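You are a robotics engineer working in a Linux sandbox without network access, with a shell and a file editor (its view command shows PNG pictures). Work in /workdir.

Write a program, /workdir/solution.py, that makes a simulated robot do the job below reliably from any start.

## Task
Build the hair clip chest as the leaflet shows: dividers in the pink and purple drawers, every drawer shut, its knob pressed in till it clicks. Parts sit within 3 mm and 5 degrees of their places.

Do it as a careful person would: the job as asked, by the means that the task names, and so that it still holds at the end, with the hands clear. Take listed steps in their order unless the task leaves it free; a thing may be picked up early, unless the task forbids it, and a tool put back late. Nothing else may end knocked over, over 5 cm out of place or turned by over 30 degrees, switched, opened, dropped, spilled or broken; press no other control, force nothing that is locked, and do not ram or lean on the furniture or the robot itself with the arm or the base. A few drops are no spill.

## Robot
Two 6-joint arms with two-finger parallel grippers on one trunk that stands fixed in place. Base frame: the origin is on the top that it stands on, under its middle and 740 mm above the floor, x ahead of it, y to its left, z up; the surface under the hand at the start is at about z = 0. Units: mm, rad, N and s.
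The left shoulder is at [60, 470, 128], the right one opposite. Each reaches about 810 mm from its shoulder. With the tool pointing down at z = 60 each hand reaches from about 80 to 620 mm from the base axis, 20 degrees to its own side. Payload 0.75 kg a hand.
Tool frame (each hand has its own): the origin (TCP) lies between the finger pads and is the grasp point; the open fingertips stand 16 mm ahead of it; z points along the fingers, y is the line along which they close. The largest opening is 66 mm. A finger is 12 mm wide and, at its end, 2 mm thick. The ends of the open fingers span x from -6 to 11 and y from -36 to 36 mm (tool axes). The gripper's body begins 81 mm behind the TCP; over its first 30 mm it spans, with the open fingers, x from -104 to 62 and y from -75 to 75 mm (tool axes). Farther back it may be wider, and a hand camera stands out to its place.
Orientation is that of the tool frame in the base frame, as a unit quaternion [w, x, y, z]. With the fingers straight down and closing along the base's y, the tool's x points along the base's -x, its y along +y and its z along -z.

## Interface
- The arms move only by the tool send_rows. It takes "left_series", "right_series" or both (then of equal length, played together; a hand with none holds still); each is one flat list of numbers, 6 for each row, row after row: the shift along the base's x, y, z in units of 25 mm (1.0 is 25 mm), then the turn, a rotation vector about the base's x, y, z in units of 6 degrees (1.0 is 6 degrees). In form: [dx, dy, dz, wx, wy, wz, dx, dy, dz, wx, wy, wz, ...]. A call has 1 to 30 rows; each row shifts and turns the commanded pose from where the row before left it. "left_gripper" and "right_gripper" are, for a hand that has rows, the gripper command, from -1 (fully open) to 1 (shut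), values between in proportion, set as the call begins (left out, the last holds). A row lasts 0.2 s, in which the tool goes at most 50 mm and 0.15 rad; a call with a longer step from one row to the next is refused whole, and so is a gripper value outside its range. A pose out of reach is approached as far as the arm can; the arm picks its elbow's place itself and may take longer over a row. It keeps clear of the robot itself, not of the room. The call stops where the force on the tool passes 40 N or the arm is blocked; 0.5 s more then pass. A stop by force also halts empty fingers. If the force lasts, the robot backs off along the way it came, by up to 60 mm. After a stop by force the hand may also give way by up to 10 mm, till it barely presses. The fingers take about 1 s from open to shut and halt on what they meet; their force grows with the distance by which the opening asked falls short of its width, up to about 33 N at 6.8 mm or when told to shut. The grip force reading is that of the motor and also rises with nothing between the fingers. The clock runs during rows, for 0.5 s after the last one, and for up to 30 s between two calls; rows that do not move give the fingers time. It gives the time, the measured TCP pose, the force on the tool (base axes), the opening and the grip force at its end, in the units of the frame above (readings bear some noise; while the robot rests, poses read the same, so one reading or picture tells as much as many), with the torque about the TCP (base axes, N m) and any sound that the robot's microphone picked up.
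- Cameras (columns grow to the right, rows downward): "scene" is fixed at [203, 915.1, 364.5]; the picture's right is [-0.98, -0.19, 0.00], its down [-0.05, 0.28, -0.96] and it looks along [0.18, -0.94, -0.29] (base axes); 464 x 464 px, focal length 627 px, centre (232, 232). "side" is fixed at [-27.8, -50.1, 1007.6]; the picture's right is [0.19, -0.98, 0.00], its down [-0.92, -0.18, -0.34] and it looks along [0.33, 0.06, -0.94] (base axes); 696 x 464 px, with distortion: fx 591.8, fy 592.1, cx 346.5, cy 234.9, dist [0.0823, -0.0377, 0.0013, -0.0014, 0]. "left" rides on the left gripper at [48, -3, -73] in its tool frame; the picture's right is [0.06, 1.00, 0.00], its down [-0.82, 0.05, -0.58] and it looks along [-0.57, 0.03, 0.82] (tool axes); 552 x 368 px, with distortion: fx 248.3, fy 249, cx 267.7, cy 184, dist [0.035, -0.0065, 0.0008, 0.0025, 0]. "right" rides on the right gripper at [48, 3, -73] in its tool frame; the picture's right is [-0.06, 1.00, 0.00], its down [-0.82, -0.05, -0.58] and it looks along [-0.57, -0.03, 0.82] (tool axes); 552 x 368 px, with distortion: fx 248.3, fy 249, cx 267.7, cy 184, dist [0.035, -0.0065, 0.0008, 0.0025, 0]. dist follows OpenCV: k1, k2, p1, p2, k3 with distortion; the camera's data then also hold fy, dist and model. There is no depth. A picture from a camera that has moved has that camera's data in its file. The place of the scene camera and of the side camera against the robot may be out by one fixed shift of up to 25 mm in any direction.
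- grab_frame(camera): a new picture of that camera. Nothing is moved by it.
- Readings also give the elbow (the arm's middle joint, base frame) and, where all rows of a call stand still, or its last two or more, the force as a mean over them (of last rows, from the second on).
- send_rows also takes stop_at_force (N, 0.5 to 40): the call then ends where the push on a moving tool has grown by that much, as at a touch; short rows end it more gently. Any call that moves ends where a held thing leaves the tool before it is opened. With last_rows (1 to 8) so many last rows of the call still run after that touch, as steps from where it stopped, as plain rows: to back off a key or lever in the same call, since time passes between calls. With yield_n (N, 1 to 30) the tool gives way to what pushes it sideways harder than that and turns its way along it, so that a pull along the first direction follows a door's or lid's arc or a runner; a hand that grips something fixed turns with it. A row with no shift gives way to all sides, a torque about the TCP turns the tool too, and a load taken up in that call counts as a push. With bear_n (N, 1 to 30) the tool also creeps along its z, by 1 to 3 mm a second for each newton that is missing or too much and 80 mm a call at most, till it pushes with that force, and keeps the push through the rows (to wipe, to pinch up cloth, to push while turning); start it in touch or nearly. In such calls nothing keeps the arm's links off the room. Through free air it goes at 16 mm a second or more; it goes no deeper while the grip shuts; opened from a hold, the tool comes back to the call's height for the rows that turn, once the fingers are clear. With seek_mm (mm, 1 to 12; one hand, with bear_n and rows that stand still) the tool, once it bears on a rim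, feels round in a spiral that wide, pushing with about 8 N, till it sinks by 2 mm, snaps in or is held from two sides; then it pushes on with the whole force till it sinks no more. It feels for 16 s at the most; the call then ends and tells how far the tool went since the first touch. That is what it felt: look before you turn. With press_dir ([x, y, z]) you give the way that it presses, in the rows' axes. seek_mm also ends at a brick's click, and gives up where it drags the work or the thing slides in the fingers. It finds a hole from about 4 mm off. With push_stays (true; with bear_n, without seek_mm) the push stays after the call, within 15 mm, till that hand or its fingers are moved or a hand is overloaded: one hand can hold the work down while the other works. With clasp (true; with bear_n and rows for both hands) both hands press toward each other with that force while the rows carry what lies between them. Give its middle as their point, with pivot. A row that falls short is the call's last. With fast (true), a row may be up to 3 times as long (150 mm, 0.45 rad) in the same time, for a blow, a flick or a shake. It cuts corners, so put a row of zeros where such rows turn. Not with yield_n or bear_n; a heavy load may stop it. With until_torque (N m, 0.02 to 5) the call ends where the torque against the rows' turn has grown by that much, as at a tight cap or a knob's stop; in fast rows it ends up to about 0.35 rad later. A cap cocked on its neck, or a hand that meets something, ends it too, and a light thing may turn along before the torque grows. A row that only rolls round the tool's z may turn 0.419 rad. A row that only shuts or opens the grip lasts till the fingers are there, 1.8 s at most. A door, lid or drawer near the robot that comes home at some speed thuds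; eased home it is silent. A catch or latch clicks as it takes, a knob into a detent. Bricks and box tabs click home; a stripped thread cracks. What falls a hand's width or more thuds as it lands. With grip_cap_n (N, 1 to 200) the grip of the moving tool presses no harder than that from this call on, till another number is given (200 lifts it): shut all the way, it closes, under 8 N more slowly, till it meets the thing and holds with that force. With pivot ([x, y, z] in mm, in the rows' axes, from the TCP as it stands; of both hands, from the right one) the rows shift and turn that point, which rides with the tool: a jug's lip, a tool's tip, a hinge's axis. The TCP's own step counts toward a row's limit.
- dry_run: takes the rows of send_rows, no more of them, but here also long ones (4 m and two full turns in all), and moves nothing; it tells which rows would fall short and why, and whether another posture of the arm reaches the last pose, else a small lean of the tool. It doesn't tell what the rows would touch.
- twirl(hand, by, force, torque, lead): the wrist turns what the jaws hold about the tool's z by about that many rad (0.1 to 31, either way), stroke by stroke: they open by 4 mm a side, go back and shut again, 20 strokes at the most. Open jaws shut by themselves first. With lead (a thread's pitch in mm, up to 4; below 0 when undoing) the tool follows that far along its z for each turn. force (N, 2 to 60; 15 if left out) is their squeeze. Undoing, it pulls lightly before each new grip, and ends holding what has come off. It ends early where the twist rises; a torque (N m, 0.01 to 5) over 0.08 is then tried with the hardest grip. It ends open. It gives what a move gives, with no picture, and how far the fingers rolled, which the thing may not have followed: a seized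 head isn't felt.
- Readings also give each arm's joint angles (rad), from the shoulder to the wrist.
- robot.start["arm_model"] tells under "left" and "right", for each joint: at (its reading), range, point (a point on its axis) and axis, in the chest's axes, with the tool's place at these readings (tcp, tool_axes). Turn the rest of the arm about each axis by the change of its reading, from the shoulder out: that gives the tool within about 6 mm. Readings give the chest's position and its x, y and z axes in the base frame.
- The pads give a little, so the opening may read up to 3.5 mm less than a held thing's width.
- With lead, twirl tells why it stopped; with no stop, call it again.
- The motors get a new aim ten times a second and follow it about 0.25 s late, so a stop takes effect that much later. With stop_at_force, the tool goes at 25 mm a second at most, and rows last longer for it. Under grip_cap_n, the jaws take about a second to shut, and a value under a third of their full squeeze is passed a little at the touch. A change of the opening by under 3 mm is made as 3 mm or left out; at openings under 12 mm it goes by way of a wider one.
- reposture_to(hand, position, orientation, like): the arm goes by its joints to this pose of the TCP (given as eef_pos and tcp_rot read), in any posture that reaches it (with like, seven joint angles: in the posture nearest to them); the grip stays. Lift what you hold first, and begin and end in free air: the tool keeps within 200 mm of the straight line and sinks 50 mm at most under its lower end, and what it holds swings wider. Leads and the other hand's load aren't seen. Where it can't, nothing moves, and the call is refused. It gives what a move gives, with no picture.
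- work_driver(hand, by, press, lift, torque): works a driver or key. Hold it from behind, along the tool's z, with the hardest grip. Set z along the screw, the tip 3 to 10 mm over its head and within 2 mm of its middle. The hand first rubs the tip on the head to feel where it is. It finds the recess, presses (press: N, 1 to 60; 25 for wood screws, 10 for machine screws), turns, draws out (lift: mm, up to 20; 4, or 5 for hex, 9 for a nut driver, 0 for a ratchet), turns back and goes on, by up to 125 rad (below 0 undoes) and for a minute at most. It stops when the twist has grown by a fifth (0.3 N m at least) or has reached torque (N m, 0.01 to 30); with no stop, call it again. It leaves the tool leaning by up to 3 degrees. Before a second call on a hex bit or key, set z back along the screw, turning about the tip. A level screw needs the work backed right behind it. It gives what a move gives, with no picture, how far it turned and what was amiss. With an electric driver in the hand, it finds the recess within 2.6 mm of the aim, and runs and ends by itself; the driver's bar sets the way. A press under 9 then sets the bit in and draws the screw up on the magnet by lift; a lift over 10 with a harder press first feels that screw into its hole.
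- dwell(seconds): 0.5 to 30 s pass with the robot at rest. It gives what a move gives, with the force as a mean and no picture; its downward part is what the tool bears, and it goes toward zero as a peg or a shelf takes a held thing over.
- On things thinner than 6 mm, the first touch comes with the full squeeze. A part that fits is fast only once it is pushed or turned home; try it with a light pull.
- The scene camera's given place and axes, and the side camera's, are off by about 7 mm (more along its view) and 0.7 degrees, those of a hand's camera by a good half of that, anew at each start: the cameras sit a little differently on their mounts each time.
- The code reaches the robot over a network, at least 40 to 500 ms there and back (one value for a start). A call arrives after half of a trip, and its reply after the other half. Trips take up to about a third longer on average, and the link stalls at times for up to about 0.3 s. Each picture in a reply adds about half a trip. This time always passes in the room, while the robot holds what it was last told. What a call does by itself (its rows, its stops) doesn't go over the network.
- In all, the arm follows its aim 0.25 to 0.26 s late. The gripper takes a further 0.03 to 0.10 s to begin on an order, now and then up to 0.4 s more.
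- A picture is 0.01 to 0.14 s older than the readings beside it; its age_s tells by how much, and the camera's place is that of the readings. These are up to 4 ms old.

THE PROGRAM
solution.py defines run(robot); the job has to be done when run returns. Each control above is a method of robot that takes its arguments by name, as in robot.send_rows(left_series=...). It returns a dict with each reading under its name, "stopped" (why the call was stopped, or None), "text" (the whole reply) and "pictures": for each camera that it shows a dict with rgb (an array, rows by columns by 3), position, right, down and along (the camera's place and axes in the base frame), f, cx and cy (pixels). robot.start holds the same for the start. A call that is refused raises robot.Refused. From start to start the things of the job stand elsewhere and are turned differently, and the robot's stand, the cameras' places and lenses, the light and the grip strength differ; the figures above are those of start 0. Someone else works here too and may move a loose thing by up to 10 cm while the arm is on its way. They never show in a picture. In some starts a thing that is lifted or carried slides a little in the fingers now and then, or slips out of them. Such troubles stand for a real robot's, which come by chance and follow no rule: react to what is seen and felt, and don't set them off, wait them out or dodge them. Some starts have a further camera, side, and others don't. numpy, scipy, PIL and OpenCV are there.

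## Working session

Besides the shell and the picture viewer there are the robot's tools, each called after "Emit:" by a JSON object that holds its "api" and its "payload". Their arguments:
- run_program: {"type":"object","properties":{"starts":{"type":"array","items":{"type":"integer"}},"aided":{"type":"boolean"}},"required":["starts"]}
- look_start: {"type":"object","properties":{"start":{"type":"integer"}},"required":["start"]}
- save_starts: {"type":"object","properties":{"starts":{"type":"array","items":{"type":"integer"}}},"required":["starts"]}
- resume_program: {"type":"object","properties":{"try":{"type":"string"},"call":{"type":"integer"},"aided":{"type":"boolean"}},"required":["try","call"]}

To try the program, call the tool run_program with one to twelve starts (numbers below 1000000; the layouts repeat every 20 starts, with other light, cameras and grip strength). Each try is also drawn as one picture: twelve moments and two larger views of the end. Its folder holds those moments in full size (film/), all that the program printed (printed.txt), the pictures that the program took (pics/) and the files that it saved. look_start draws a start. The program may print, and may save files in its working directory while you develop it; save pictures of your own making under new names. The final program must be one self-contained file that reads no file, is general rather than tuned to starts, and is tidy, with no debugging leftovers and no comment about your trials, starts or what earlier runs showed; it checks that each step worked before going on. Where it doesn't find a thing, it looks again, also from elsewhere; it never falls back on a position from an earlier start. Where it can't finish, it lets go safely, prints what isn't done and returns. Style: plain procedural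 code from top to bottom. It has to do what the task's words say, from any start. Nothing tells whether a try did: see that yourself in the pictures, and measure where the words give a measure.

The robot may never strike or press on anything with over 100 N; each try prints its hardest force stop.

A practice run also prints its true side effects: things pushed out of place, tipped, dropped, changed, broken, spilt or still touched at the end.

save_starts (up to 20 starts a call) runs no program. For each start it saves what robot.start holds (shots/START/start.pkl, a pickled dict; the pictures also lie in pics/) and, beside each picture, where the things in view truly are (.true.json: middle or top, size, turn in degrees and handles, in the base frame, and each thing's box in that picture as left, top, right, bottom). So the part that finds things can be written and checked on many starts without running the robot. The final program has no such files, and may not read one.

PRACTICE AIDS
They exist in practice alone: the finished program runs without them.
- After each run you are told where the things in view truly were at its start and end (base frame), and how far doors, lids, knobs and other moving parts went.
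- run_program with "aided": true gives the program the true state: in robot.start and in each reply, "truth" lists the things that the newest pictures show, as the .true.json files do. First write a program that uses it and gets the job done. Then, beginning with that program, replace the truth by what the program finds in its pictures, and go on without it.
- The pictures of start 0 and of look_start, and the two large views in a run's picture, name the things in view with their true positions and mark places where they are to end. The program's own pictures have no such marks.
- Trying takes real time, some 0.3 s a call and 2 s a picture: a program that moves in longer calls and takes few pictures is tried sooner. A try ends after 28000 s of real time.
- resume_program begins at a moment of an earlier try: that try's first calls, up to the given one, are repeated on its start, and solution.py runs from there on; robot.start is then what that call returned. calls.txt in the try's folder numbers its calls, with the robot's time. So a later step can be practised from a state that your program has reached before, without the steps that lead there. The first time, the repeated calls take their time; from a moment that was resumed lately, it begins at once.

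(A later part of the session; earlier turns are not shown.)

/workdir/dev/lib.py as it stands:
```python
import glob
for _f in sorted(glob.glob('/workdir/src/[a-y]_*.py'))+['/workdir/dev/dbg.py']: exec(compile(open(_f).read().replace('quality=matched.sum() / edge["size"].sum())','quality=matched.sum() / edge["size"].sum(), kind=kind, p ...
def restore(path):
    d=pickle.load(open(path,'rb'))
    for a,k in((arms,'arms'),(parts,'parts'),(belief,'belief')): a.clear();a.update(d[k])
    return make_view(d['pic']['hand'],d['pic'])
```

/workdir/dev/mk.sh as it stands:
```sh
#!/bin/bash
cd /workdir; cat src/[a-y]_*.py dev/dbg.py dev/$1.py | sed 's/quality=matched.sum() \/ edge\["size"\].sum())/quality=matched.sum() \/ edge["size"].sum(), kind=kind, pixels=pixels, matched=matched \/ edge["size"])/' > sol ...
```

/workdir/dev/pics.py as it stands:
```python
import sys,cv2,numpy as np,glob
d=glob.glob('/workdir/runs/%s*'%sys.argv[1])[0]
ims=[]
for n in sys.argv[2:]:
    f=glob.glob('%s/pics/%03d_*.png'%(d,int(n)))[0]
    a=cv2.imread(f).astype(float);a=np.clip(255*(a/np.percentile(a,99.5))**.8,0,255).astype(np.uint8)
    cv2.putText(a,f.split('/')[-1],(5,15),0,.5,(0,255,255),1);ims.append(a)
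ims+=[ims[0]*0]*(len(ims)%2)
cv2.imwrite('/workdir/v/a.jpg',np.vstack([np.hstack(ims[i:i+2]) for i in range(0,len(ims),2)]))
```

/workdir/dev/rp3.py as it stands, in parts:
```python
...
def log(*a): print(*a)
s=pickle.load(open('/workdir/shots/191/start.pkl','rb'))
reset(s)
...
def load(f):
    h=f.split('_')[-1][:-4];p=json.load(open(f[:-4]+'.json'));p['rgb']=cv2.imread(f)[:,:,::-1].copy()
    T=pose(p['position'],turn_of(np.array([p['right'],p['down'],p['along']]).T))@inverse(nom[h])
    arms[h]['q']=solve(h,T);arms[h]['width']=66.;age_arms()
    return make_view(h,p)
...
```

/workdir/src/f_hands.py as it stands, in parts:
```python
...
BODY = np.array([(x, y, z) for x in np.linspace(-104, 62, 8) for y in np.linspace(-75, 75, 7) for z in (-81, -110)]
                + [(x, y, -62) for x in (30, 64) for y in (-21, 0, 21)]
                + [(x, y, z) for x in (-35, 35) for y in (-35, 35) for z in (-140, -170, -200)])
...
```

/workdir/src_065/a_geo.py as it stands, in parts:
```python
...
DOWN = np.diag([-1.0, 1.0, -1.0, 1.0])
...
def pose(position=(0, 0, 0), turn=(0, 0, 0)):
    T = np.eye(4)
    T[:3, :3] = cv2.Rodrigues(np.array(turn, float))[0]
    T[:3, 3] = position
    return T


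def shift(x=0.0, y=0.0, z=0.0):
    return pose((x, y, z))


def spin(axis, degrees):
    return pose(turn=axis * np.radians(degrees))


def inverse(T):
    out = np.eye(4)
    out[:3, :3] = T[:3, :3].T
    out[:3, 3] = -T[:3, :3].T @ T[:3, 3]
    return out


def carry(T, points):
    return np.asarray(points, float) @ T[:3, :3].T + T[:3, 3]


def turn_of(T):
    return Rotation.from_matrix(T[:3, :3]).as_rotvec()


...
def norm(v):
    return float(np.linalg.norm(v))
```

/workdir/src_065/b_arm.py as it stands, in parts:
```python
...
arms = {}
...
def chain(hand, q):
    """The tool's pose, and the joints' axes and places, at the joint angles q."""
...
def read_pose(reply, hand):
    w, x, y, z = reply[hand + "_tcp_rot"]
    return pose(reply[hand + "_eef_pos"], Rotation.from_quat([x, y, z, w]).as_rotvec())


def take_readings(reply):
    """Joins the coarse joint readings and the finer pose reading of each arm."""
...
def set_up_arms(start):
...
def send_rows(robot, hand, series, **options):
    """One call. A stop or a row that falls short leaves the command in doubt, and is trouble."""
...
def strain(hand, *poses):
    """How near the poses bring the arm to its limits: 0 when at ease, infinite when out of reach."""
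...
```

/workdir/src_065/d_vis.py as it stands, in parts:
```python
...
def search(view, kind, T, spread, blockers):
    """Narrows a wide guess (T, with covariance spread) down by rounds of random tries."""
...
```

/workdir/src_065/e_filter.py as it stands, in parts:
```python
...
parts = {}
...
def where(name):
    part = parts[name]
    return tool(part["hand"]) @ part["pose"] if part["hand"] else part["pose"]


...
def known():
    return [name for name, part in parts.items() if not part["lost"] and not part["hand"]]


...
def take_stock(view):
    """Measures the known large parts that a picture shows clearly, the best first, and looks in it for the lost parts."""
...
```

View /workdir/runs/067_start209/film.png

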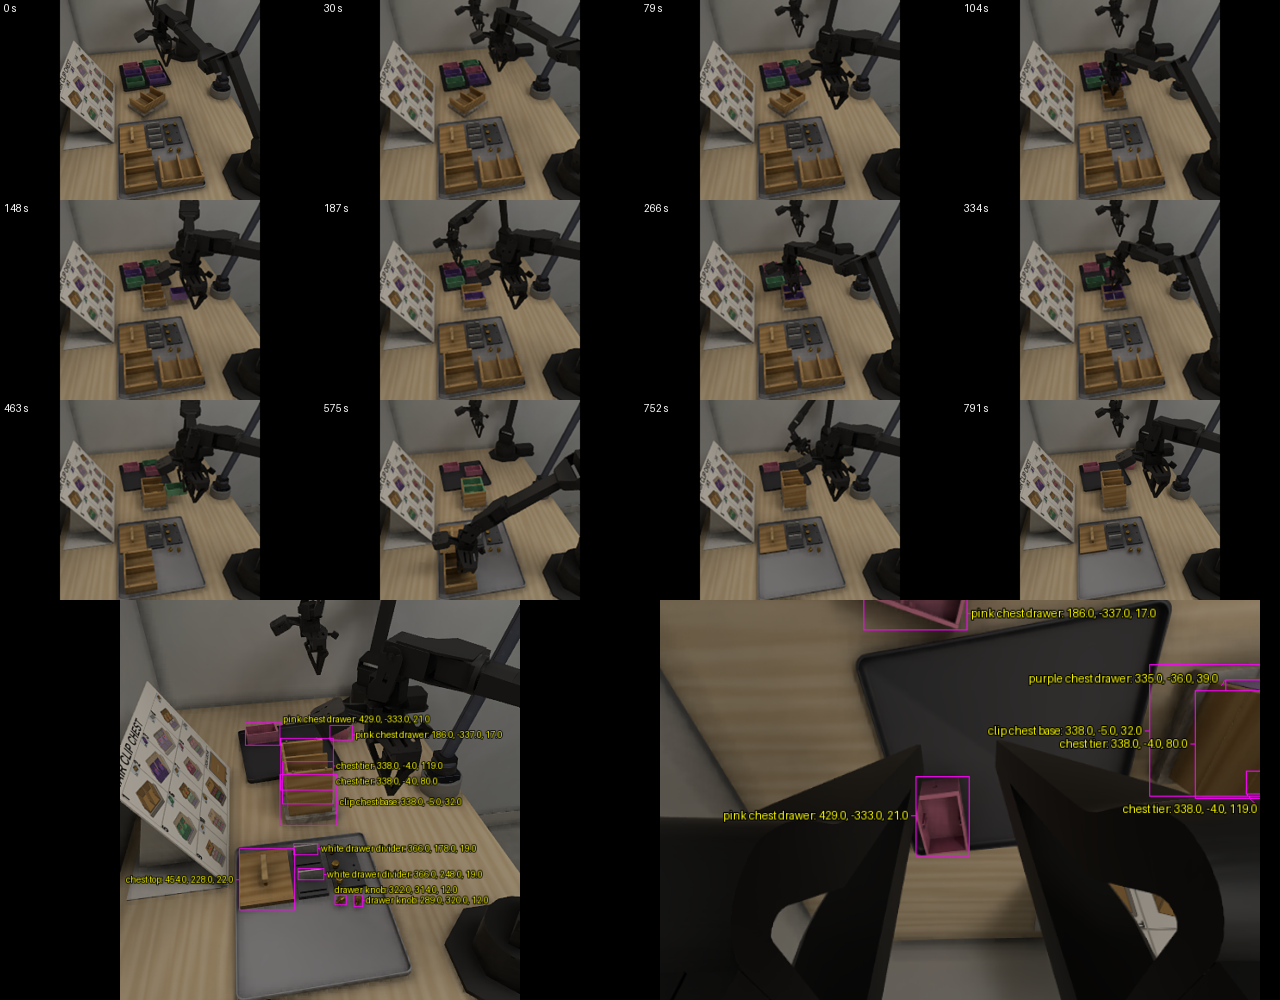

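```bash
cd /workdir && sed -n '/^def strain/,$p' src/b_arm.py; sed -n '/^def sight_all/,/^def fetch/p' src/f_hands.py
```

```text
def strain(hand, *poses):
    """How near the poses bring the arm to its limits: 0 when at ease, infinite when out of reach."""
    total, limits = 0.0, arms[hand]["limits"]
    for T in poses:
        q = solve(hand, T)
        if q is None:
            return np.inf
        reading, elbow = readings_for(hand, q), chain(hand, q)[2][2]
        room = np.r_[reading - limits[:, 0], limits[:, 1] - reading, reading[2] - 0.45, reading[4] - 0.1,
                     (elbow[:2] - (-70, ELBOW_Y)) / 100]
        if room.min() < 0.08:
            return np.inf
        total += (np.maximum(0, 1 - room / 0.45) ** 2).sum()
    return total


def off_wall(hand, q):
    """The joint angles with the upper arm raised as far as it takes to keep the elbow off the wall."""
    while chain(hand, q)[2][2][1] < ELBOW_Y:
        q = q + np.copysign(0.005, q[0]) * np.array([0, 1, -1, 0, 0, 0])
    return q


def settle(robot, hand, goal, within=0.5, point=(0, 0, 0)):
    """Brings a point of the tool to where the goal has it, unless something is in the way. Returns how far off it is."""
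    trim, last = arms[hand]["trim"].copy(), np.inf
    for tries in range(8):
        miss = carry(inverse(tool(hand)) @ goal, point) - point
        log('    settle', miss)
        if norm(miss) > 3 and norm(miss - last) < 1.2:
            arms[hand]["trim"] = trim
            break
        if norm(miss) < within + 0.04 * tries ** 2 or tries == 7:
            break
        if norm(miss) > 2.5 or norm(step_to(tool(hand), goal)[3:]) > 0.012:
            move(robot, hand, goal)
        else:
            inch(robot, hand, miss)
        last = miss
    return norm(miss)


def set_grip(robot, hand, width):
    """Asks for an opening in mm, 0 for the full squeeze, and waits for the fingers."""
    if abs(arms[hand]["width"] - width) > 2:
        rows = 1 + int(abs(arms[hand]["width"] - width) / 16)
        send_rows(robot, hand, [0.0] * 6 * rows, **{hand + "_gripper": 1 - width / 33})


def take_command(robot, hand):
    """Gives the arm its present pose outright, so that its command is known from then on."""
    q = arms[hand]["q"]
    T = chain(hand, q + friction(hand, q)[0])[0]
    x, y, z, w = Rotation.from_matrix(T[:3, :3]).as_quat()
    take_readings(robot.reposture_to(hand=hand, position=T[:3, 3].tolist(), orientation=[w, x, y, z],
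                                     like=np.insert(q, 2, 0.0).tolist()))
    arms[hand]["command"] = T
def sight_all(robot, hand, *names):
    """Takes a picture and measures the parts in it. Returns those that did not show."""
    view = look(robot, hand)
    return [name for name in names if not sight(view, name)]


def must_see(robot, hand, *names):
    """Measures the parts, if need be again from higher up. A loose one that does not show counts as lost."""
    unseen = sight_all(robot, hand, *names)
    if unseen:
        move(robot, hand, shift(z=15) @ tool(hand), pace=8)
        unseen = sight_all(robot, hand, *unseen)
    for name in unseen:
        if not parts[name]["built"] and not parts[name]["hand"]:
            lose(name)
            suspect(parts[name]["kind"])
        raise Trouble(name + " is not where it was")


# ---------------------------------------------------------------- taking and placing

# Per kind: grasps, the width between the pads, and the opening on the way in.
GRIPS = dict(base=(grasps((0, 0, PLINTH + STOREY - 16), (90, -90), (0, 15, -15, 25, -25, 35, -35)), 6, 34),
             tier=(grasps((0, 0, STOREY - 14), (90,), (0, 10, 20, 30, 40)), 6, 30),
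             top=(grasps((0, 0, 30), (180,), (-20, -30, -40)), 12, 30),
             divider=(grasps((0, 0, 25), (90,), (0, 10, 20, 30, 40)), 49, 62),
             knob=(grasps((0, 0, 16), (0,), (45, 52)), 15, 25),
             **dict.fromkeys(DRAWERS, (grasps((0, -34, 18), (90,), (0, 10, -10, 20)), 56, 66)))
# The like for shifting a knob that lies too awkwardly for those.
SPARE_KNOB_GRIP = (grasps((-1, 0, 14), (0,), (90, 70, 110, 52, 128)), 15, 25)
SIDE_STEPS = ((0, 0), (0, 0), (1, 0), (-1, 0), (0, 1), (0, -1), (1, 1), (-1, -1), (1, -1), (-1, 1),
              (2, 0), (-2, 0), (0, 2), (0, -2))


def grip_holds(hand):
    return -3.8 < arms[hand]["width"] - arms[hand]["gripped"] < 1.5


def choose_grasp(hands, name, options, *places):
    """The hand and the grasp that take a part to the places most easily, if need be by another of its like sides."""
    kind, choices = parts[name]["kind"], [(np.inf, None, None, shift())]
    slant = 0.25 if kind == "knob" else 0.35
    for side in LIKE_SIDES.get(kind, [shift()]):
        T = where(name) @ side
        roomy = [(G, cost) for G, cost in options if abs((T @ G)[2, 1]) < slant and not cramped(T @ G, name)]
        turned = kind == "top" and abs(wrap(heading(T) - heading(places[0]))) > 90
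        for hand in hands:
            reached = [(G, cost) for G, cost in roomy if solve(hand, T @ G @ shift(z=-65)) is not None]
            if reached:
                G, cost = easiest(hand, reached, T, *places)
                choices.append((cost + turned, hand, G, side))
    _, hand, G, side = min(choices, key=lambda choice: choice[0])
    respin(name, side)
    return hand, G


def take_hold(hand, name, G):
    """Enters a part as held: the pads centre it and square it, and leave the rest as it stood."""
    parts[name].update(origin=where(name), grasp=G, racked=False)
    G = nudge(G, step_to(G, inverse(where(name)) @ tool(hand)) * (1, 0, 1, 0, 1, 0))
    A = adjoint(G @ pose(PAD))
    put(name, inverse(G), A @ sigmas(np.array([1.0, 0.5, 1.0]), np.array([2.0, 2.0, 1.5])) @ A.T, hand=hand)


def choose_rest(view, name):
    """Tells rests apart that look alike from above: a knob level or on its collar, a drawer facing this way or that."""
    T = where(name)
    if parts[name]["kind"] == "knob":
        middle, turns, margin = shift(z=14), [spin(unit(np.cross(Z, T[2, :3])), -25 if T[2, 2] > 0.2 else 25)], 1
    else:
        middle, turns, margin = shift(z=DRAWER_HEIGHT / 2), [spin(axis, 180) for axis in (X, Y, Z)], 6
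    best, merit = shift(), merit_of(measure(view, name, play(name, 1))) + margin
    for side in [middle @ turn @ inverse(middle) for turn in turns]:
        respin(name, side)
        other = merit_of(measure(view, name, play(name, 1)))
        log('  rest', merit, other)
        respin(name, inverse(side))
        if other > merit:
            best, merit = side, other
    respin(name, best)


def rake(robot, hand, goal):
    """Where a finger has landed on a rack, draws the knob between the open fingers sideways till both can sink.

    Returns how far they stay short of the grasp.
    """
    racks = np.mean([part["origin"][:3, 3] for part in parts.values()
                     if part["kind"] in ("divider", "knob") and "origin" in part], axis=0)
    away = 17 if (goal[:3, 3] - racks) @ goal[:3, 1] > 0 else -17
    lightly = shift(z=tool(hand)[2, 3] - goal[2, 3] - 1)
    for aside in (goal @ shift(y=away), goal @ shift(y=-away)):
        press(robot, hand, goal, lightly @ goal, lightly @ aside, aside)
        goal, miss = aside, settle(robot, hand, aside, 1.2, PAD)
        log('  raked', step_to(tool(hand), goal))
        if miss < 4:
            break
    return miss


def pick(robot, hand, name, G, width, opening):
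    """Looks at the part twice on the way in, grips it, checks the grip and lifts it, unless it is the base."""
    make_way(robot, hand, where(name)[:3, 3])
    travel(robot, hand, where(name) @ G @ shift(z=-65))
    set_grip(robot, hand, 66)
    lying = parts[name]["kind"] == "knob" and not parts[name]["racked"]
    if lying:
        choose_rest(look(robot, hand), name)
    must_see(robot, hand, name)
    set_grip(robot, hand, opening)
    move(robot, hand, where(name) @ G @ shift(z=-26), pace=12)
    must_see(robot, hand, name)
    goal = where(name) @ G
    arms[hand].update(way_out=[goal @ shift(z=-40)], gripped=width)
    move(robot, hand, goal @ shift(z=-20), goal, pace=7)
    miss = settle(robot, hand, goal, 0.9, PAD)
    log('  pick miss', name, step_to(tool(hand), goal) * [1, 1, 1, 57, 57, 57])
    if miss > 4 and lying and goal[2, 2] < -0.9:
        miss = rake(robot, hand, goal)
    if miss > 4.5:
        move(robot, hand, arms[hand]["way_out"].pop(), pace=8)
        raise Blocked("something is in the way of " + name)
    set_grip(robot, hand, 0)
    if not grip_holds(hand):
        set_grip(robot, hand, opening)
        raise Trouble("the grip on " + name + " failed")
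    take_hold(hand, name, G)
    arms[hand]["way_out"] = []
    if name != "base":
        move(robot, hand, shift(z=25) @ tool(hand), pace=6)


def spare_place(kind):
    """A free place before the chest where a drawer can stand or a knob can lie."""
    rest = shift(z=7.5) @ spin(Y, -90) @ spin(Z, 180) if kind == "knob" else shift()
    places = [where("base") @ shift(x, -150) @ rest for x in (0, -50, 50)]
    return min(places, key=lambda place: clashes(place[None, :3, 3], 25))


def spare_drawer_grips():
    """Ways to take a drawer however it rests: by its front wall, across its width at either end, or across its height."""
    grips = [(G, 6, 26) for G, _ in grasps((0, -44, 27), (0, 180), (0, 20, -20))]
    for side in (1, -1):
        for way in (1, -1):
            leans = way * np.array((35, 45, 55, 0, 90, 125, 135, 145, 180))
            grips += [(G, 6, 26) for G, _ in grasps((8 * side, -44, 27), (90 - 90 * side * way,), leans[:3])]
            grips += [(G, 56, 66) for G, _ in grasps((0, -34 * side, 17), (90 * side * way,), leans)]
        grips += [(spin(Y, 90 * side) @ G, 34, 56) for G, _ in grasps((-17 * side, -42, 14), (90, -90), (0, 25, -25))]
    return grips


def plan_regrasp(name):
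    """The first of the few easy moves that bring a drawer upright to the spare place: its hand, grip and place."""
    spot = spare_place(parts[name]["kind"])
    rests = [shift()] + TIPPED_RESTS + [rest @ spin(Z, 180) for rest in TIPPED_RESTS[:2]]
    places = [spot @ spin(Z, turn) @ rest for rest in rests for turn in range(0, 360, 45)]
    ways = [(hand, grip) for hand in arms for grip in spare_drawer_grips()]
    costs = np.full((len(places) + 1, len(ways)), np.inf)
    for i, place in enumerate(places + [where(name)]):
        for k, (hand, (G, width, _)) in enumerate(ways):
            T = place @ G
            if T[2, 2] < -0.5 and abs(T[2, 1]) < 0.35 and not cramped(T, name):
                costs[i, k] = 1 + width / 100 + strain(hand, T, T @ shift(z=-65), shift(z=45) @ T)
    moves = costs[:, None] + costs[None, :-1]
    to_go = np.where(np.arange(len(places)) == 0, 0, np.inf)
    for _ in range(3):
        to_go = np.minimum(to_go, (moves[:-1].min(2) + to_go).min(1))
    totals = moves[-1] + to_go[:, None]
    i, k = np.unravel_index(totals.argmin(), totals.shape)
    log('  plan', totals.min(), i, k)
    return (*ways[k], places[i]) if totals[i, k] < np.inf else (None, None, None)


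def look_from_beside(robot, name):
    """Makes sure which way a tipped drawer faces."""
    T = where(name)
    middle, facing = carry(T, (0, 0, DRAWER_HEIGHT / 2)), T[:3, 1 if T[2, 2] < -0.7 else 2]
    aside = np.copysign(80, -facing[0] * facing[1]) * Y
    for point in (middle + aside, middle - aside):
        view = look_down(robot, "left" if middle[1] > 100 else "right", point, 200)
        if view and share_in_view(view, name) > 0.7:
            note(view, name, 0, measure(view, name))
            choose_rest(view, name)
            return


def shift_aside(robot, name):
    """Takes a drawer or a knob any way that it can be reached, and puts it down in the open."""
    hand = None
    if parts[name]["kind"] in DRAWERS:
        if where(name)[2, 2] < 0.7:
            look_from_beside(robot, name)
        hand, grip, place = plan_regrasp(name)
    elif parts[name]["kind"] == "knob":
        place = spare_place("knob")
        hand, G = choose_grasp(arms, name, SPARE_KNOB_GRIP[0], place)
        grip = (G, *SPARE_KNOB_GRIP[1:])
    if hand is None:
        raise Trouble(name + " is out of reach")
    log('  aside', name, hand, where(name)[:3].ravel(), place[:3].ravel(), grip[1])
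    pick(robot, hand, name, *grip)
    parts[name]["origin"] = place
    set_down(robot, hand)


def fetch(robot, hand, kind, *places):
```

```bash
cd /workdir && python3 dev/pics.py 067_start209 385 388 391 367 && cp v/a.jpg v/b.jpg && python3 dev/pics.py 067_start211 324 339 341 354; sed -n '/^def set_down/,/^def recover/p' src/f_hands.py; ls runs/067_start211/pics/*.png | head -14 | xargs -n1 basename | tr '\n' ' '; ls runs/067_start211/pics/*left.png | xargs -n1 basename | cut -d_ -f1 | tr '\n' ' ' | cut -c1-400
```

```text
def set_down(robot, hand):
    """Puts the held part down: a knob in the open, any other at its origin."""
    name = held(hand)
    place = spare_place("knob") if parts[name]["kind"] == "knob" else parts[name]["origin"]
    goal = place @ parts[name]["grasp"]
    goal[2, 3] += max(0.0, place[2, 3] - (goal @ parts[name]["pose"])[2, 3])
    make_way(robot, hand, place[:3, 3])
    travel(robot, hand, shift(z=30) @ goal)
    press(robot, hand, shift(z=30) @ goal, goal, pace=5)
    set_grip(robot, hand, min(66, arms[hand]["width"] + 18))
    put(name, place, sigmas(3, 3))
    lose(name)
    move(robot, hand, tool(hand) @ shift(z=-50), pace=10)


def back_out(robot, hand):
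    """Notes a dropped part, leaves the work the way the hand came, and makes sure of the arm's command."""
    arm, name = arms[hand], held(hand)
    way_out, arm["way_out"] = arm["way_out"], []
    if name:
        take_readings(robot.dwell(seconds=1))
    if name and not grip_holds(hand):
        lose(name)
        suspect(parts[name]["kind"])
    if arm["leaning"] is None:
        move(robot, hand, *way_out or [shift(z=15) @ tool(hand)], pace=8)
        take_command(robot, hand)


def recover(robot, afresh):
000_left.png 000_right.png 000_scene.png 000_side.png 008_left.png 011_left.png 014_left.png 018_right.png 021_right.png 024_right.png 028_left.png 032_right.png 038_left.png 042_left.png 000 008 011 014 028 038 042 061 138 141 144 150 152 158 169 174 177 179 182 191 194 200 207 212 215 217 221 229 324 326 328 339 341 343 354 356 358 369 371 373 384 386 388 399 401 403 418 420 422 433 435 437 448 450 452 462 464 466 477 479 481 492 494 496 510 512 515 525 527 529 540 542 544 554 556 558 569 571 573 583 586 588 602 604 606 617 619 621 631 633 635 646 648 650 660 662 664 675 677 679 
```

View /workdir/v/b.jpg

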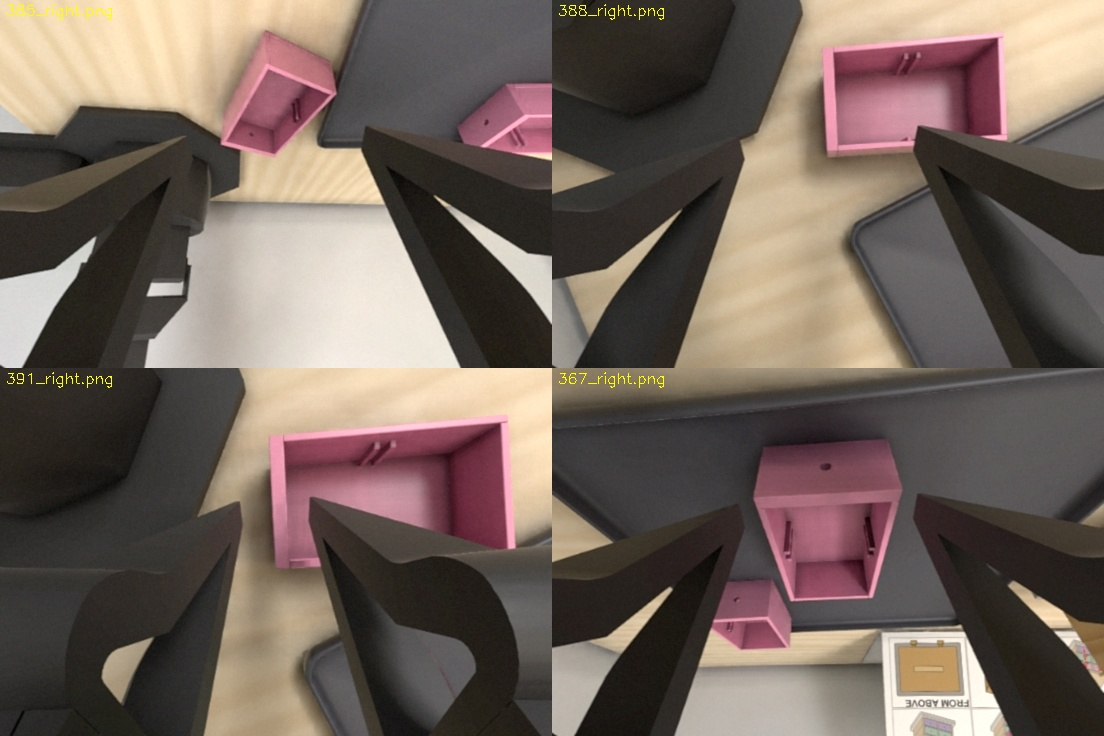

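View /workdir/v/a.jpg

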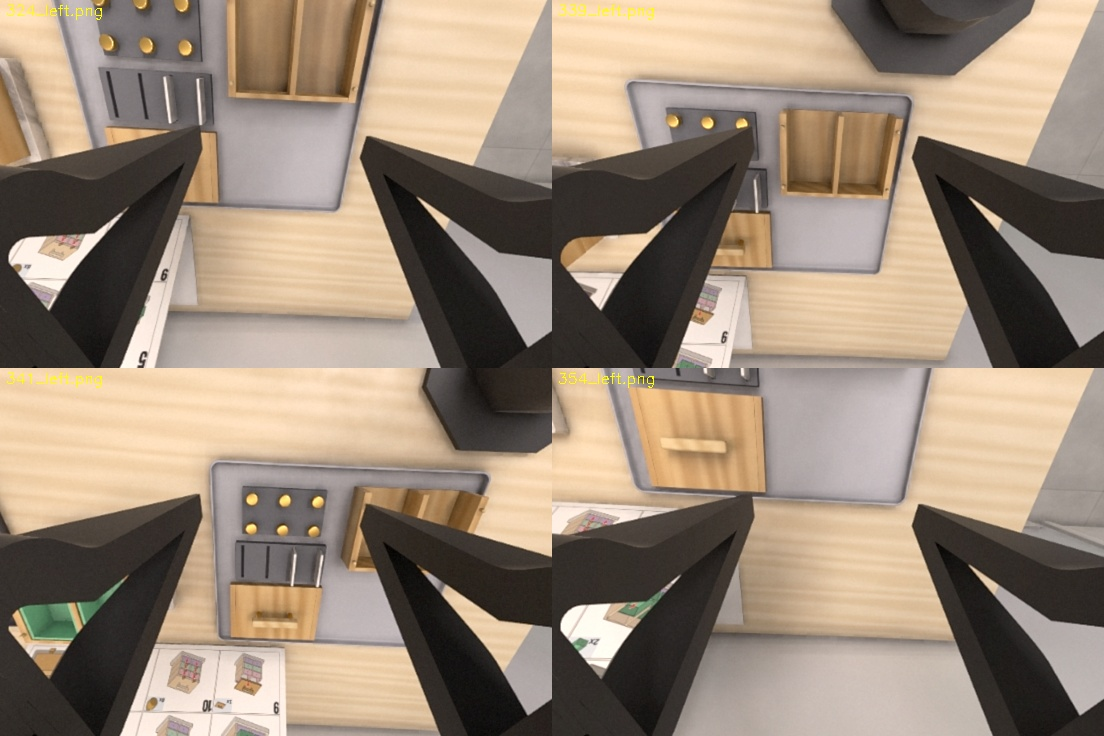

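Emit:
{"api": "save_starts", "payload": {"starts": [211,209]}}

```text
shots/211: start.pkl, pics/000_scene.true.json, pics/000_right.true.json, pics/000_left.true.json, pics/000_side.true.json
shots/209: start.pkl, pics/000_scene.true.json, pics/000_right.true.json, pics/000_left.true.json, pics/000_side.true.json
```

```bash
cd /workdir && sed -i "s#shots/191/start.pkl'#shots/%s/start.pkl'%globals().get('START',191)#" dev/rp3.py && cat > dev/rp6.py <<'E'
__name__='x';START=211
exec(open('/workdir/dev/rp3.py').read())
P='/workdir/runs/067_start211/pics/'
def show(f): print(os.path.basename(f),{n:tuple(int(v) for v in where(n)[:3,3].round(0)) for n in known() if parts[n]['kind'] in('base','tier','top','divider','knob')},len(known()))
_log=log;log=lambda *a:None
for f in sorted(glob.glob(P+'*.png'))[4:10]: take_stock(load(f));show(f)
log=_log
v=load(P+'339_left.png');take_stock(v);show('339')
E
sleep 20; python3 dev/rp6.py | cut -c1-420; cat dev/ask3.py | head -30
```

```text
{'left': (array([ 0.08, -0.  ]), 127.50191497802734), 'right': (array([0.03, 0.01]), 112.55070495605469)}
left mount off [-5.    3.53 -2.52  0.24  0.06 -0.15]
right mount off [-2.68  1.94 -4.54 -0.   -0.47 -0.16]
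008_left.png {'tier 1': (397, 381, 0), 'top': (267, 376, 9), 'divider 1': (327, 174, 4), 'divider 2': (326, 209, 4), 'divider 3': (320, 245, 5), 'knob 1': (273, 266, 6), 'knob 2': (274, 226, 6), 'knob 3': (274, 187, 6), 'knob 4': (236, 226, 6), 'knob 5': (236, 265, 6)} 10
011_left.png {'tier 1': (396, 382, 0), 'top': (266, 377, 9), 'divider 1': (326, 175, 4), 'divider 2': (325, 210, 4), 'divider 3': (319, 245, 5), 'divider 4': (319, 275, 5), 'knob 1': (272, 266, 6), 'knob 2': (273, 226, 6), 'knob 3': (273, 187, 6), 'knob 4': (235, 226, 6), 'knob 5': (235, 266, 6), 'knob 6': (231, 182, 6)} 12
014_left.png {'base': (339, 30, 0), 'tier 1': (388, 385, 1), 'top': (258, 383, 10), 'divider 1': (312, 180, 4), 'divider 2': (313, 215, 4), 'divider 3': (307, 250, 5), 'divider 4': (316, 284, 5), 'knob 1': (261, 272, 6), 'knob 2': (260, 233, 6), 'knob 3': (260, 194, 6), 'knob 4': (223, 233, 6), 'knob 5': (223, 273, 6), 'knob 6': (225, 192, 6)} 13
018_right.png {'base': (343, 34, 0), 'tier 1': (388, 389, 1), 'top': (258, 386, 10), 'divider 1': (316, 183, 4), 'divider 2': (316, 218, 4), 'divider 3': (310, 253, 5), 'divider 4': (317, 287, 5), 'knob 1': (263, 275, 6), 'knob 2': (264, 235, 6), 'knob 3': (264, 196, 6), 'knob 4': (226, 235, 6), 'knob 5': (226, 274, 6), 'knob 6': (228, 194, 6)} 15
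021_right.png {'base': (342, 32, 0), 'tier 1': (389, 388, 1), 'top': (259, 384, 11), 'divider 1': (318, 182, 4), 'divider 2': (318, 217, 4), 'divider 3': (311, 252, 5), 'divider 4': (316, 285, 5), 'knob 1': (265, 273, 6), 'knob 2': (265, 233, 6), 'knob 3': (266, 194, 6), 'knob 4': (228, 233, 6), 'knob 5': (227, 272, 6), 'knob 6': (227, 192, 6)} 18
024_right.png {'base': (341, 31, 0), 'tier 1': (389, 387, 1), 'top': (259, 383, 11), 'divider 1': (317, 181, 4), 'divider 2': (317, 216, 4), 'divider 3': (311, 251, 5), 'divider 4': (316, 285, 5), 'knob 1': (264, 272, 6), 'knob 2': (265, 233, 6), 'knob 3': (265, 194, 6), 'knob 4': (227, 232, 6), 'knob 5': (227, 272, 6), 'knob 6': (227, 192, 6)} 19
    [7 l] top s0 q0.75 n47 chi24 [ 8.71 -0.84  0.03 -0.49 -0.01  0.41]
    [7 l] tier 1 s0 q0.09 n10 chi17 [-7.79 -2.79 -6.12 -0.77  0.25  0.14]
339 {'base': (341, 31, 0), 'tier 1': (389, 387, 1), 'top': (259, 383, 11), 'divider 1': (317, 181, 4), 'divider 2': (317, 216, 4), 'divider 3': (311, 251, 5), 'divider 4': (316, 285, 5), 'knob 1': (264, 272, 6), 'knob 2': (265, 233, 6), 'knob 3': (265, 194, 6), 'knob 4': (227, 232, 6), 'knob 5': (227, 272, 6), 'knob 6': (227, 192, 6)} 19
exec(open('/workdir/dev/lib.py').read())
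NOTE['save']=False
LOGF.append(open('/dev/null','w'))
v=restore('/workdir/runs/056_start2/0084.pkl')
maybe_tipped.add('purple');parts['purple 1']['lost']=True;discover(v,['purple']);name='purple 1'
print(where(name))
def drive(robot,hand,path,origin=None):
    for k,q in enumerate(path):
        T,ax,pl=chain(hand,q+joint_error(hand,q));print(hand,k,q,T[:3,3],pl[2],pl[3])
    sys.exit()
look_from_beside(None,name)
```

```bash
cd /workdir && cat > dev/x12.py <<'E'
def run(robot):
    s=robot.start
    set_up_arms(pickle.load(open('/workdir/shots/209/start.pkl','rb')));take_readings(s)
    T=read_pose(s,'right');q=arms['right']['q']
    print('pose',T[:3].round(2).tolist(),q,chain('right',q)[2].round().tolist())
    print('limits',arms['right']['limits'].tolist())
    d=T[:3,2]*4/25
    print(robot.dry_run(right_series=[float(v) for v in list(np.r_[d,0,0,0])*9])['text'][:900])
    for ax,name in ((X,'x'),(Y,'y'),(-X,'-x'),(-Y,'-y')):
        print(name,robot.dry_run(right_series=[float(v) for v in list(np.r_[ax*5/25,0,0,0])*12])['text'][:500])
    r=robot.send_rows(right_series=[float(v) for v in list(np.r_[d,0,0,0])*7])
    print([l for l in r['text'].split('\n') if not l.startswith(('left_','chest'))])
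E
bash dev/mk.sh x12; grep -h "top s-1" runs/0[456]*/out.txt | awk '{for(i=1;i<=NF;i++){if($i~/^q[01]/)q=substr($i,2);if($i~/^chi/)c=substr($i,4)}; if(c+0<=30) print q}' | sort | uniq -c | awk '{printf "%s:%s ",$2,$1}'; sed -i 's/^_log=log;log=lambda \*a:None/_log=log;log=lambda *a:print(*a) if "top" in a[0] or "tier" in a[0] else None/' dev/rp6.py; python3 dev/rp6.py | grep "^    " | cut -c1-120
```

```text
0.79:1 0.89:3 0.90:6 0.91:3 0.92:6 0.93:5 0.94:23 0.95:24 0.96:20 0.97:36 0.98:14     [1 l] tier 1 s-1 q0.91 n126 chi0 [ 0.21 -1.87  0.93  0.07 -0.    0.15]
    [1 l] top s-1 q0.97 n52 chi25 [-0.84  0.18 11.64 -0.86  1.15  0.  ]
    [2 l] top s0 q0.76 n63 chi12 [ 6.99  6.55  6.15 -0.26  0.57  0.12]
    [7 l] top s0 q0.75 n47 chi24 [ 8.71 -0.84  0.03 -0.49 -0.01  0.41]
    [7 l] tier 1 s0 q0.09 n10 chi17 [-7.79 -2.79 -6.12 -0.77  0.25  0.14]
```

Emit:
{"api": "resume_program", "payload": {"try": "067_start209", "call": 344}}

```text
start 209: the program ran to its end; ended at 684 s after 6 calls; force stops 0; side effects: none; picture: runs/069_start209/film.png
truly, at the start (base frame, mm): clip chest base middle [369.0, 22.0, 32.0], turned 36.0 degrees; chest tier middle [306.0, 405.0, 27.0], turned -1.0 degrees; chest tier middle [439.0, 385.0, 27.0], turned -90.0 degrees; chest top middle [454.0, 228.0, 22.0], turned -90.0 degrees; purple chest drawer middle [422.0, -247.0, 21.0], turned -85.0 degrees; white drawer divider middle [366.0, 283.0, 19.0], turned 0.0 degrees; purple chest drawer middle [295.0, -171.0, 21.0], turned -85.0 degrees; white drawer divider middle [366.0, 248.0, 19.0], turned 0.0 degrees; green chest drawer middle [309.0, -343.0, 21.0], turned -85.0 degrees; green chest drawer middle [414.0, -161.0, 21.0], turned -85.0 degrees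; pink chest drawer middle [302.0, -257.0, 21.0], turned -85.0 degrees; white drawer divider middle [366.0, 213.0, 19.0], turned 0.0 degrees; pink chest drawer middle [429.0, -333.0, 21.0], turned -85.0 degrees; white drawer divider middle [366.0, 178.0, 19.0], turned 0.0 degrees; drawer knob middle [322.0, 314.0, 12.0], turned 32.0 degrees; drawer knob middle [289.0, 320.0, 12.0], turned 68.0 degrees
truly, at the end (base frame, mm): clip chest base middle [338.0, -5.0, 32.0], turned -90.0 degrees; chest tier middle [338.0, -4.0, 80.0], turned -90.0 degrees; chest tier middle [338.0, -4.0, 119.0], turned -90.0 degrees; chest top middle [454.0, 228.0, 22.0], turned -90.0 degrees; purple chest drawer middle [335.0, -36.0, 39.0], turned -90.0 degrees; white drawer divider middle [338.0, 27.0, 40.0], turned -90.0 degrees; purple chest drawer middle [335.0, 27.0, 39.0], turned -90.0 degrees; white drawer divider middle [366.0, 248.0, 19.0], turned 0.0 degrees; green chest drawer middle [336.0, -35.0, 78.0], turned -90.0 degrees; green chest drawer middle [336.0, 27.0, 78.0], turned -90.0 degrees; pink chest drawer middle [186.0, -337.0, 17.0], turned -20.0 degrees; white drawer divider middle [338.0, -36.0, 40.0], turned 90.0 degrees; pink chest drawer middle [429.0, -333.0, 21.0], turned -85.0 degrees; white drawer divider middle [366.0, 178.0, 19.0], turned 0.0 degrees; drawer knob middle [322.0, 314.0, 12.0], turned -35.0 degrees; drawer knob middle [289.0, 320.0, 12.0], turned -4.0 degrees
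pose [[-0.78, 0.26, -0.56, 184.8], [0.25, 0.96, 0.1, -396.0], [0.57, -0.07, -0.82, 52.6]] [ 0.23 -0.08  2.45  0.23  1.35  0.4 ] [[60.0, -470.0, 80.0], [60.0, -470.0, 128.0], [94.0, -462.0, 432.0], [229.0, -431.0, 288.0], [297.0, -415.0, 217.0], [238.0, -405.0, 131.0]]
limits [[-3.05433, 3.05433], [-1.81514, 1.22173], [0.03491, 3.10669], [-3.05433, 3.05433], [-1.8326, 2.19911], [-3.05433, 3.05433]]
right hand would fall short: row 5, 6, 7, 9 (row 5: the arm would meet the robot's body; short by 4.0 mm and 0.0 rad; no clear posture reaches the last pose from here)
x every row is in reach
y every row is in reach
-x right hand would fall short: row 3, 4, 5, 6, 7, 8, 9, 10, 11, 12 (row 3: the arm would meet the robot's body; short by 6.0 mm and 0.0 rad; no clear posture reaches the last pose from here)
-y right hand would fall short: row 5, 6, 7, 8, 9, 10, 11, 12 (row 5: the arm would meet the robot's body; short by 6.0 mm and 0.0 rad; another posture of the arm reaches the last pose)
['t: 683.6', 'right_eef_pos: [179.0, -394.1, 43.4]', 'right_tcp_rot: [-0.29, 0.138, 0.947, 0.012]', 'right_ft_force: [1.1, 0.6, 2.5]', 'right_wrist_torque: [-0.04, 0.07, 0.0]', 'right_width: 26.0', 'right_grasp_force: 0.0', 'right_joint angles: [0.239, -0.084, 0.0, 2.492, 0.241, 1.292, 0.394]', 'right_elbow: [93.0, -461.9, 431.8]', "right hand out of reach, approached as far as the arm can: row 5 (row 5: the arm would meet the robot's body; short by 3.0 mm and 0.0 rad)", "right joints allow a turn about the tool's z of: [2.618, -3.316]"]
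```

```bash
cd /workdir && cat > dev/x12.py <<'E'
import re
def run(robot):
    s=robot.start
    set_up_arms(pickle.load(open('/workdir/shots/209/start.pkl','rb')));take_readings(s)
    here=read_pose(s,'right');C=np.array([60,-470,0.])
    def row(A,B): return list(np.r_[(B[:3,3]-A[:3,3])/25,np.degrees(turn_of(B@inverse(A)))/6])
    for bearing in (60,):
      out=carry(spin(Z,bearing),X)
      for z in (25,130):
        for lean in (-35,-15,0,20):
          res=[]
          for yaw in (0,90,-90,150):
            R=spin(Z,bearing)@spin(Y,-lean)@spin(Z,yaw)@DOWN
            Ts=[pose(C+out*r+z*Z)@R for r in np.arange(290,95,-7)]
            rows=row(here,shift(z=60)@Ts[0])+row(shift(z=60)@Ts[0],Ts[0])
            for A,B in zip(Ts,Ts[1:]): rows+=row(A,B)
            t=robot.dry_run(right_series=[float(v) for v in rows[:180]])['text']
            m=re.search(r'\(row (\d+): ([^;]*)',t)
            if not m: res.append('%d ok'%yaw);continue
            k=int(m.group(1))-2;T=Ts[max(k,0)];P=carry(T,BODY);d=np.linalg.norm(P[:,:2]-C[:2],axis=1)
            mine=next((290-7*i for i,U in enumerate(Ts) if strain('right',U)==np.inf),0)
            res.append('%d: r%d body %d z%d mine %d %s'%(yaw,290-7*k,d.min(),P[d.argmin(),2],mine,m.group(2)[-12:]))
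          print('z',z,'lean',lean,' | '.join(res))
E
bash dev/mk.sh x12
```

```text
(no output)
```

Emit:
{"api": "resume_program", "payload": {"try": "067_start209", "call": 344}}

```text
start 209: the program ran to its end; ended at 685 s after 32 calls; force stops 0; side effects: none; picture: runs/070_start209/film.png
truly, at the start (base frame, mm): clip chest base middle [369.0, 22.0, 32.0], turned 36.0 degrees; chest tier middle [306.0, 405.0, 27.0], turned -1.0 degrees; chest tier middle [439.0, 385.0, 27.0], turned -90.0 degrees; chest top middle [454.0, 228.0, 22.0], turned -90.0 degrees; purple chest drawer middle [422.0, -247.0, 21.0], turned -85.0 degrees; white drawer divider middle [366.0, 283.0, 19.0], turned 0.0 degrees; purple chest drawer middle [295.0, -171.0, 21.0], turned -85.0 degrees; white drawer divider middle [366.0, 248.0, 19.0], turned 0.0 degrees; green chest drawer middle [309.0, -343.0, 21.0], turned -85.0 degrees; green chest drawer middle [414.0, -161.0, 21.0], turned -85.0 degrees; pink chest drawer middle [302.0, -257.0, 21.0], turned -85.0 degrees; white drawer divider middle [366.0, 213.0, 19.0], turned 0.0 degrees; pink chest drawer middle [429.0, -333.0, 21.0], turned -85.0 degrees; white drawer divider middle [366.0, 178.0, 19.0], turned 0.0 degrees; drawer knob middle [322.0, 314.0, 12.0], turned 32.0 degrees; drawer knob middle [289.0, 320.0, 12.0], turned 68.0 degrees
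truly, at the end (base frame, mm): clip chest base middle [338.0, -5.0, 32.0], turned -90.0 degrees; chest tier middle [338.0, -4.0, 80.0], turned -90.0 degrees; chest tier middle [338.0, -4.0, 119.0], turned -90.0 degrees; chest top middle [454.0, 228.0, 22.0], turned -90.0 degrees; purple chest drawer middle [335.0, -36.0, 39.0], turned -90.0 degrees; purple chest drawer middle [335.0, 27.0, 39.0], turned -90.0 degrees; white drawer divider middle [366.0, 248.0, 19.0], turned 0.0 degrees; green chest drawer middle [336.0, -35.0, 78.0], turned -90.0 degrees; green chest drawer middle [336.0, 27.0, 78.0], turned -90.0 degrees; pink chest drawer middle [186.0, -337.0, 17.0], turned -20.0 degrees; pink chest drawer middle [429.0, -333.0, 21.0], turned -85.0 degrees; white drawer divider middle [366.0, 178.0, 19.0], turned 0.0 degrees; drawer knob middle [322.0, 314.0, 12.0], turned -35.0 degrees; drawer knob middle [289.0, 320.0, 12.0], turned -4.0 degrees; drawer knob middle [275.0, 190.0, 16.0], turned 90.0 degrees; drawer knob middle [313.0, 270.0, 16.0], turned 90.0 degrees
z 25 lean -35 0: r115 body 98 z112 mine 0 robot's body | 90: r129 body 114 z134 mine 0 robot's body | -90: r122 body 107 z134 mine 0 robot's body | 150: r297 body 232 z164 mine 0 he shoulder)
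z 25 lean -15 0: r122 body 76 z101 mine 122 robot's body | 90: r136 body 85 z122 mine 122 robot's body | -90: r136 body 85 z122 mine 122 robot's body | 150: r297 body 188 z136 mine 122 he shoulder)
z 25 lean 0 0: r136 body 72 z87 mine 185 robot's body | 90: r143 body 68 z106 mine 185 robot's body | -90: r150 body 75 z106 mine 185 robot's body | 150: r297 body 162 z106 mine 185 he shoulder)
z 25 lean 20 0: r192 body 96 z107 mine 241 robot's body | 90: r206 body 98 z102 mine 241 robot's body | -90: r206 body 98 z102 mine 241 robot's body | 150: r297 body 133 z84 mine 241 he shoulder)
z 130 lean -35 0 ok | 90 ok | -90 ok | 150: r297 body 232 z269 mine 115 he shoulder)
z 130 lean -15 0 ok | 90 ok | -90 ok | 150: r297 body 188 z241 mine 192 he shoulder)
z 130 lean 0 0 ok | 90 ok | -90 ok | 150: r297 body 162 z211 mine 248 he shoulder)
z 130 lean 20 0 ok | 90 ok | -90 ok | 150: r297 body 133 z189 mine 290 he shoulder)
```

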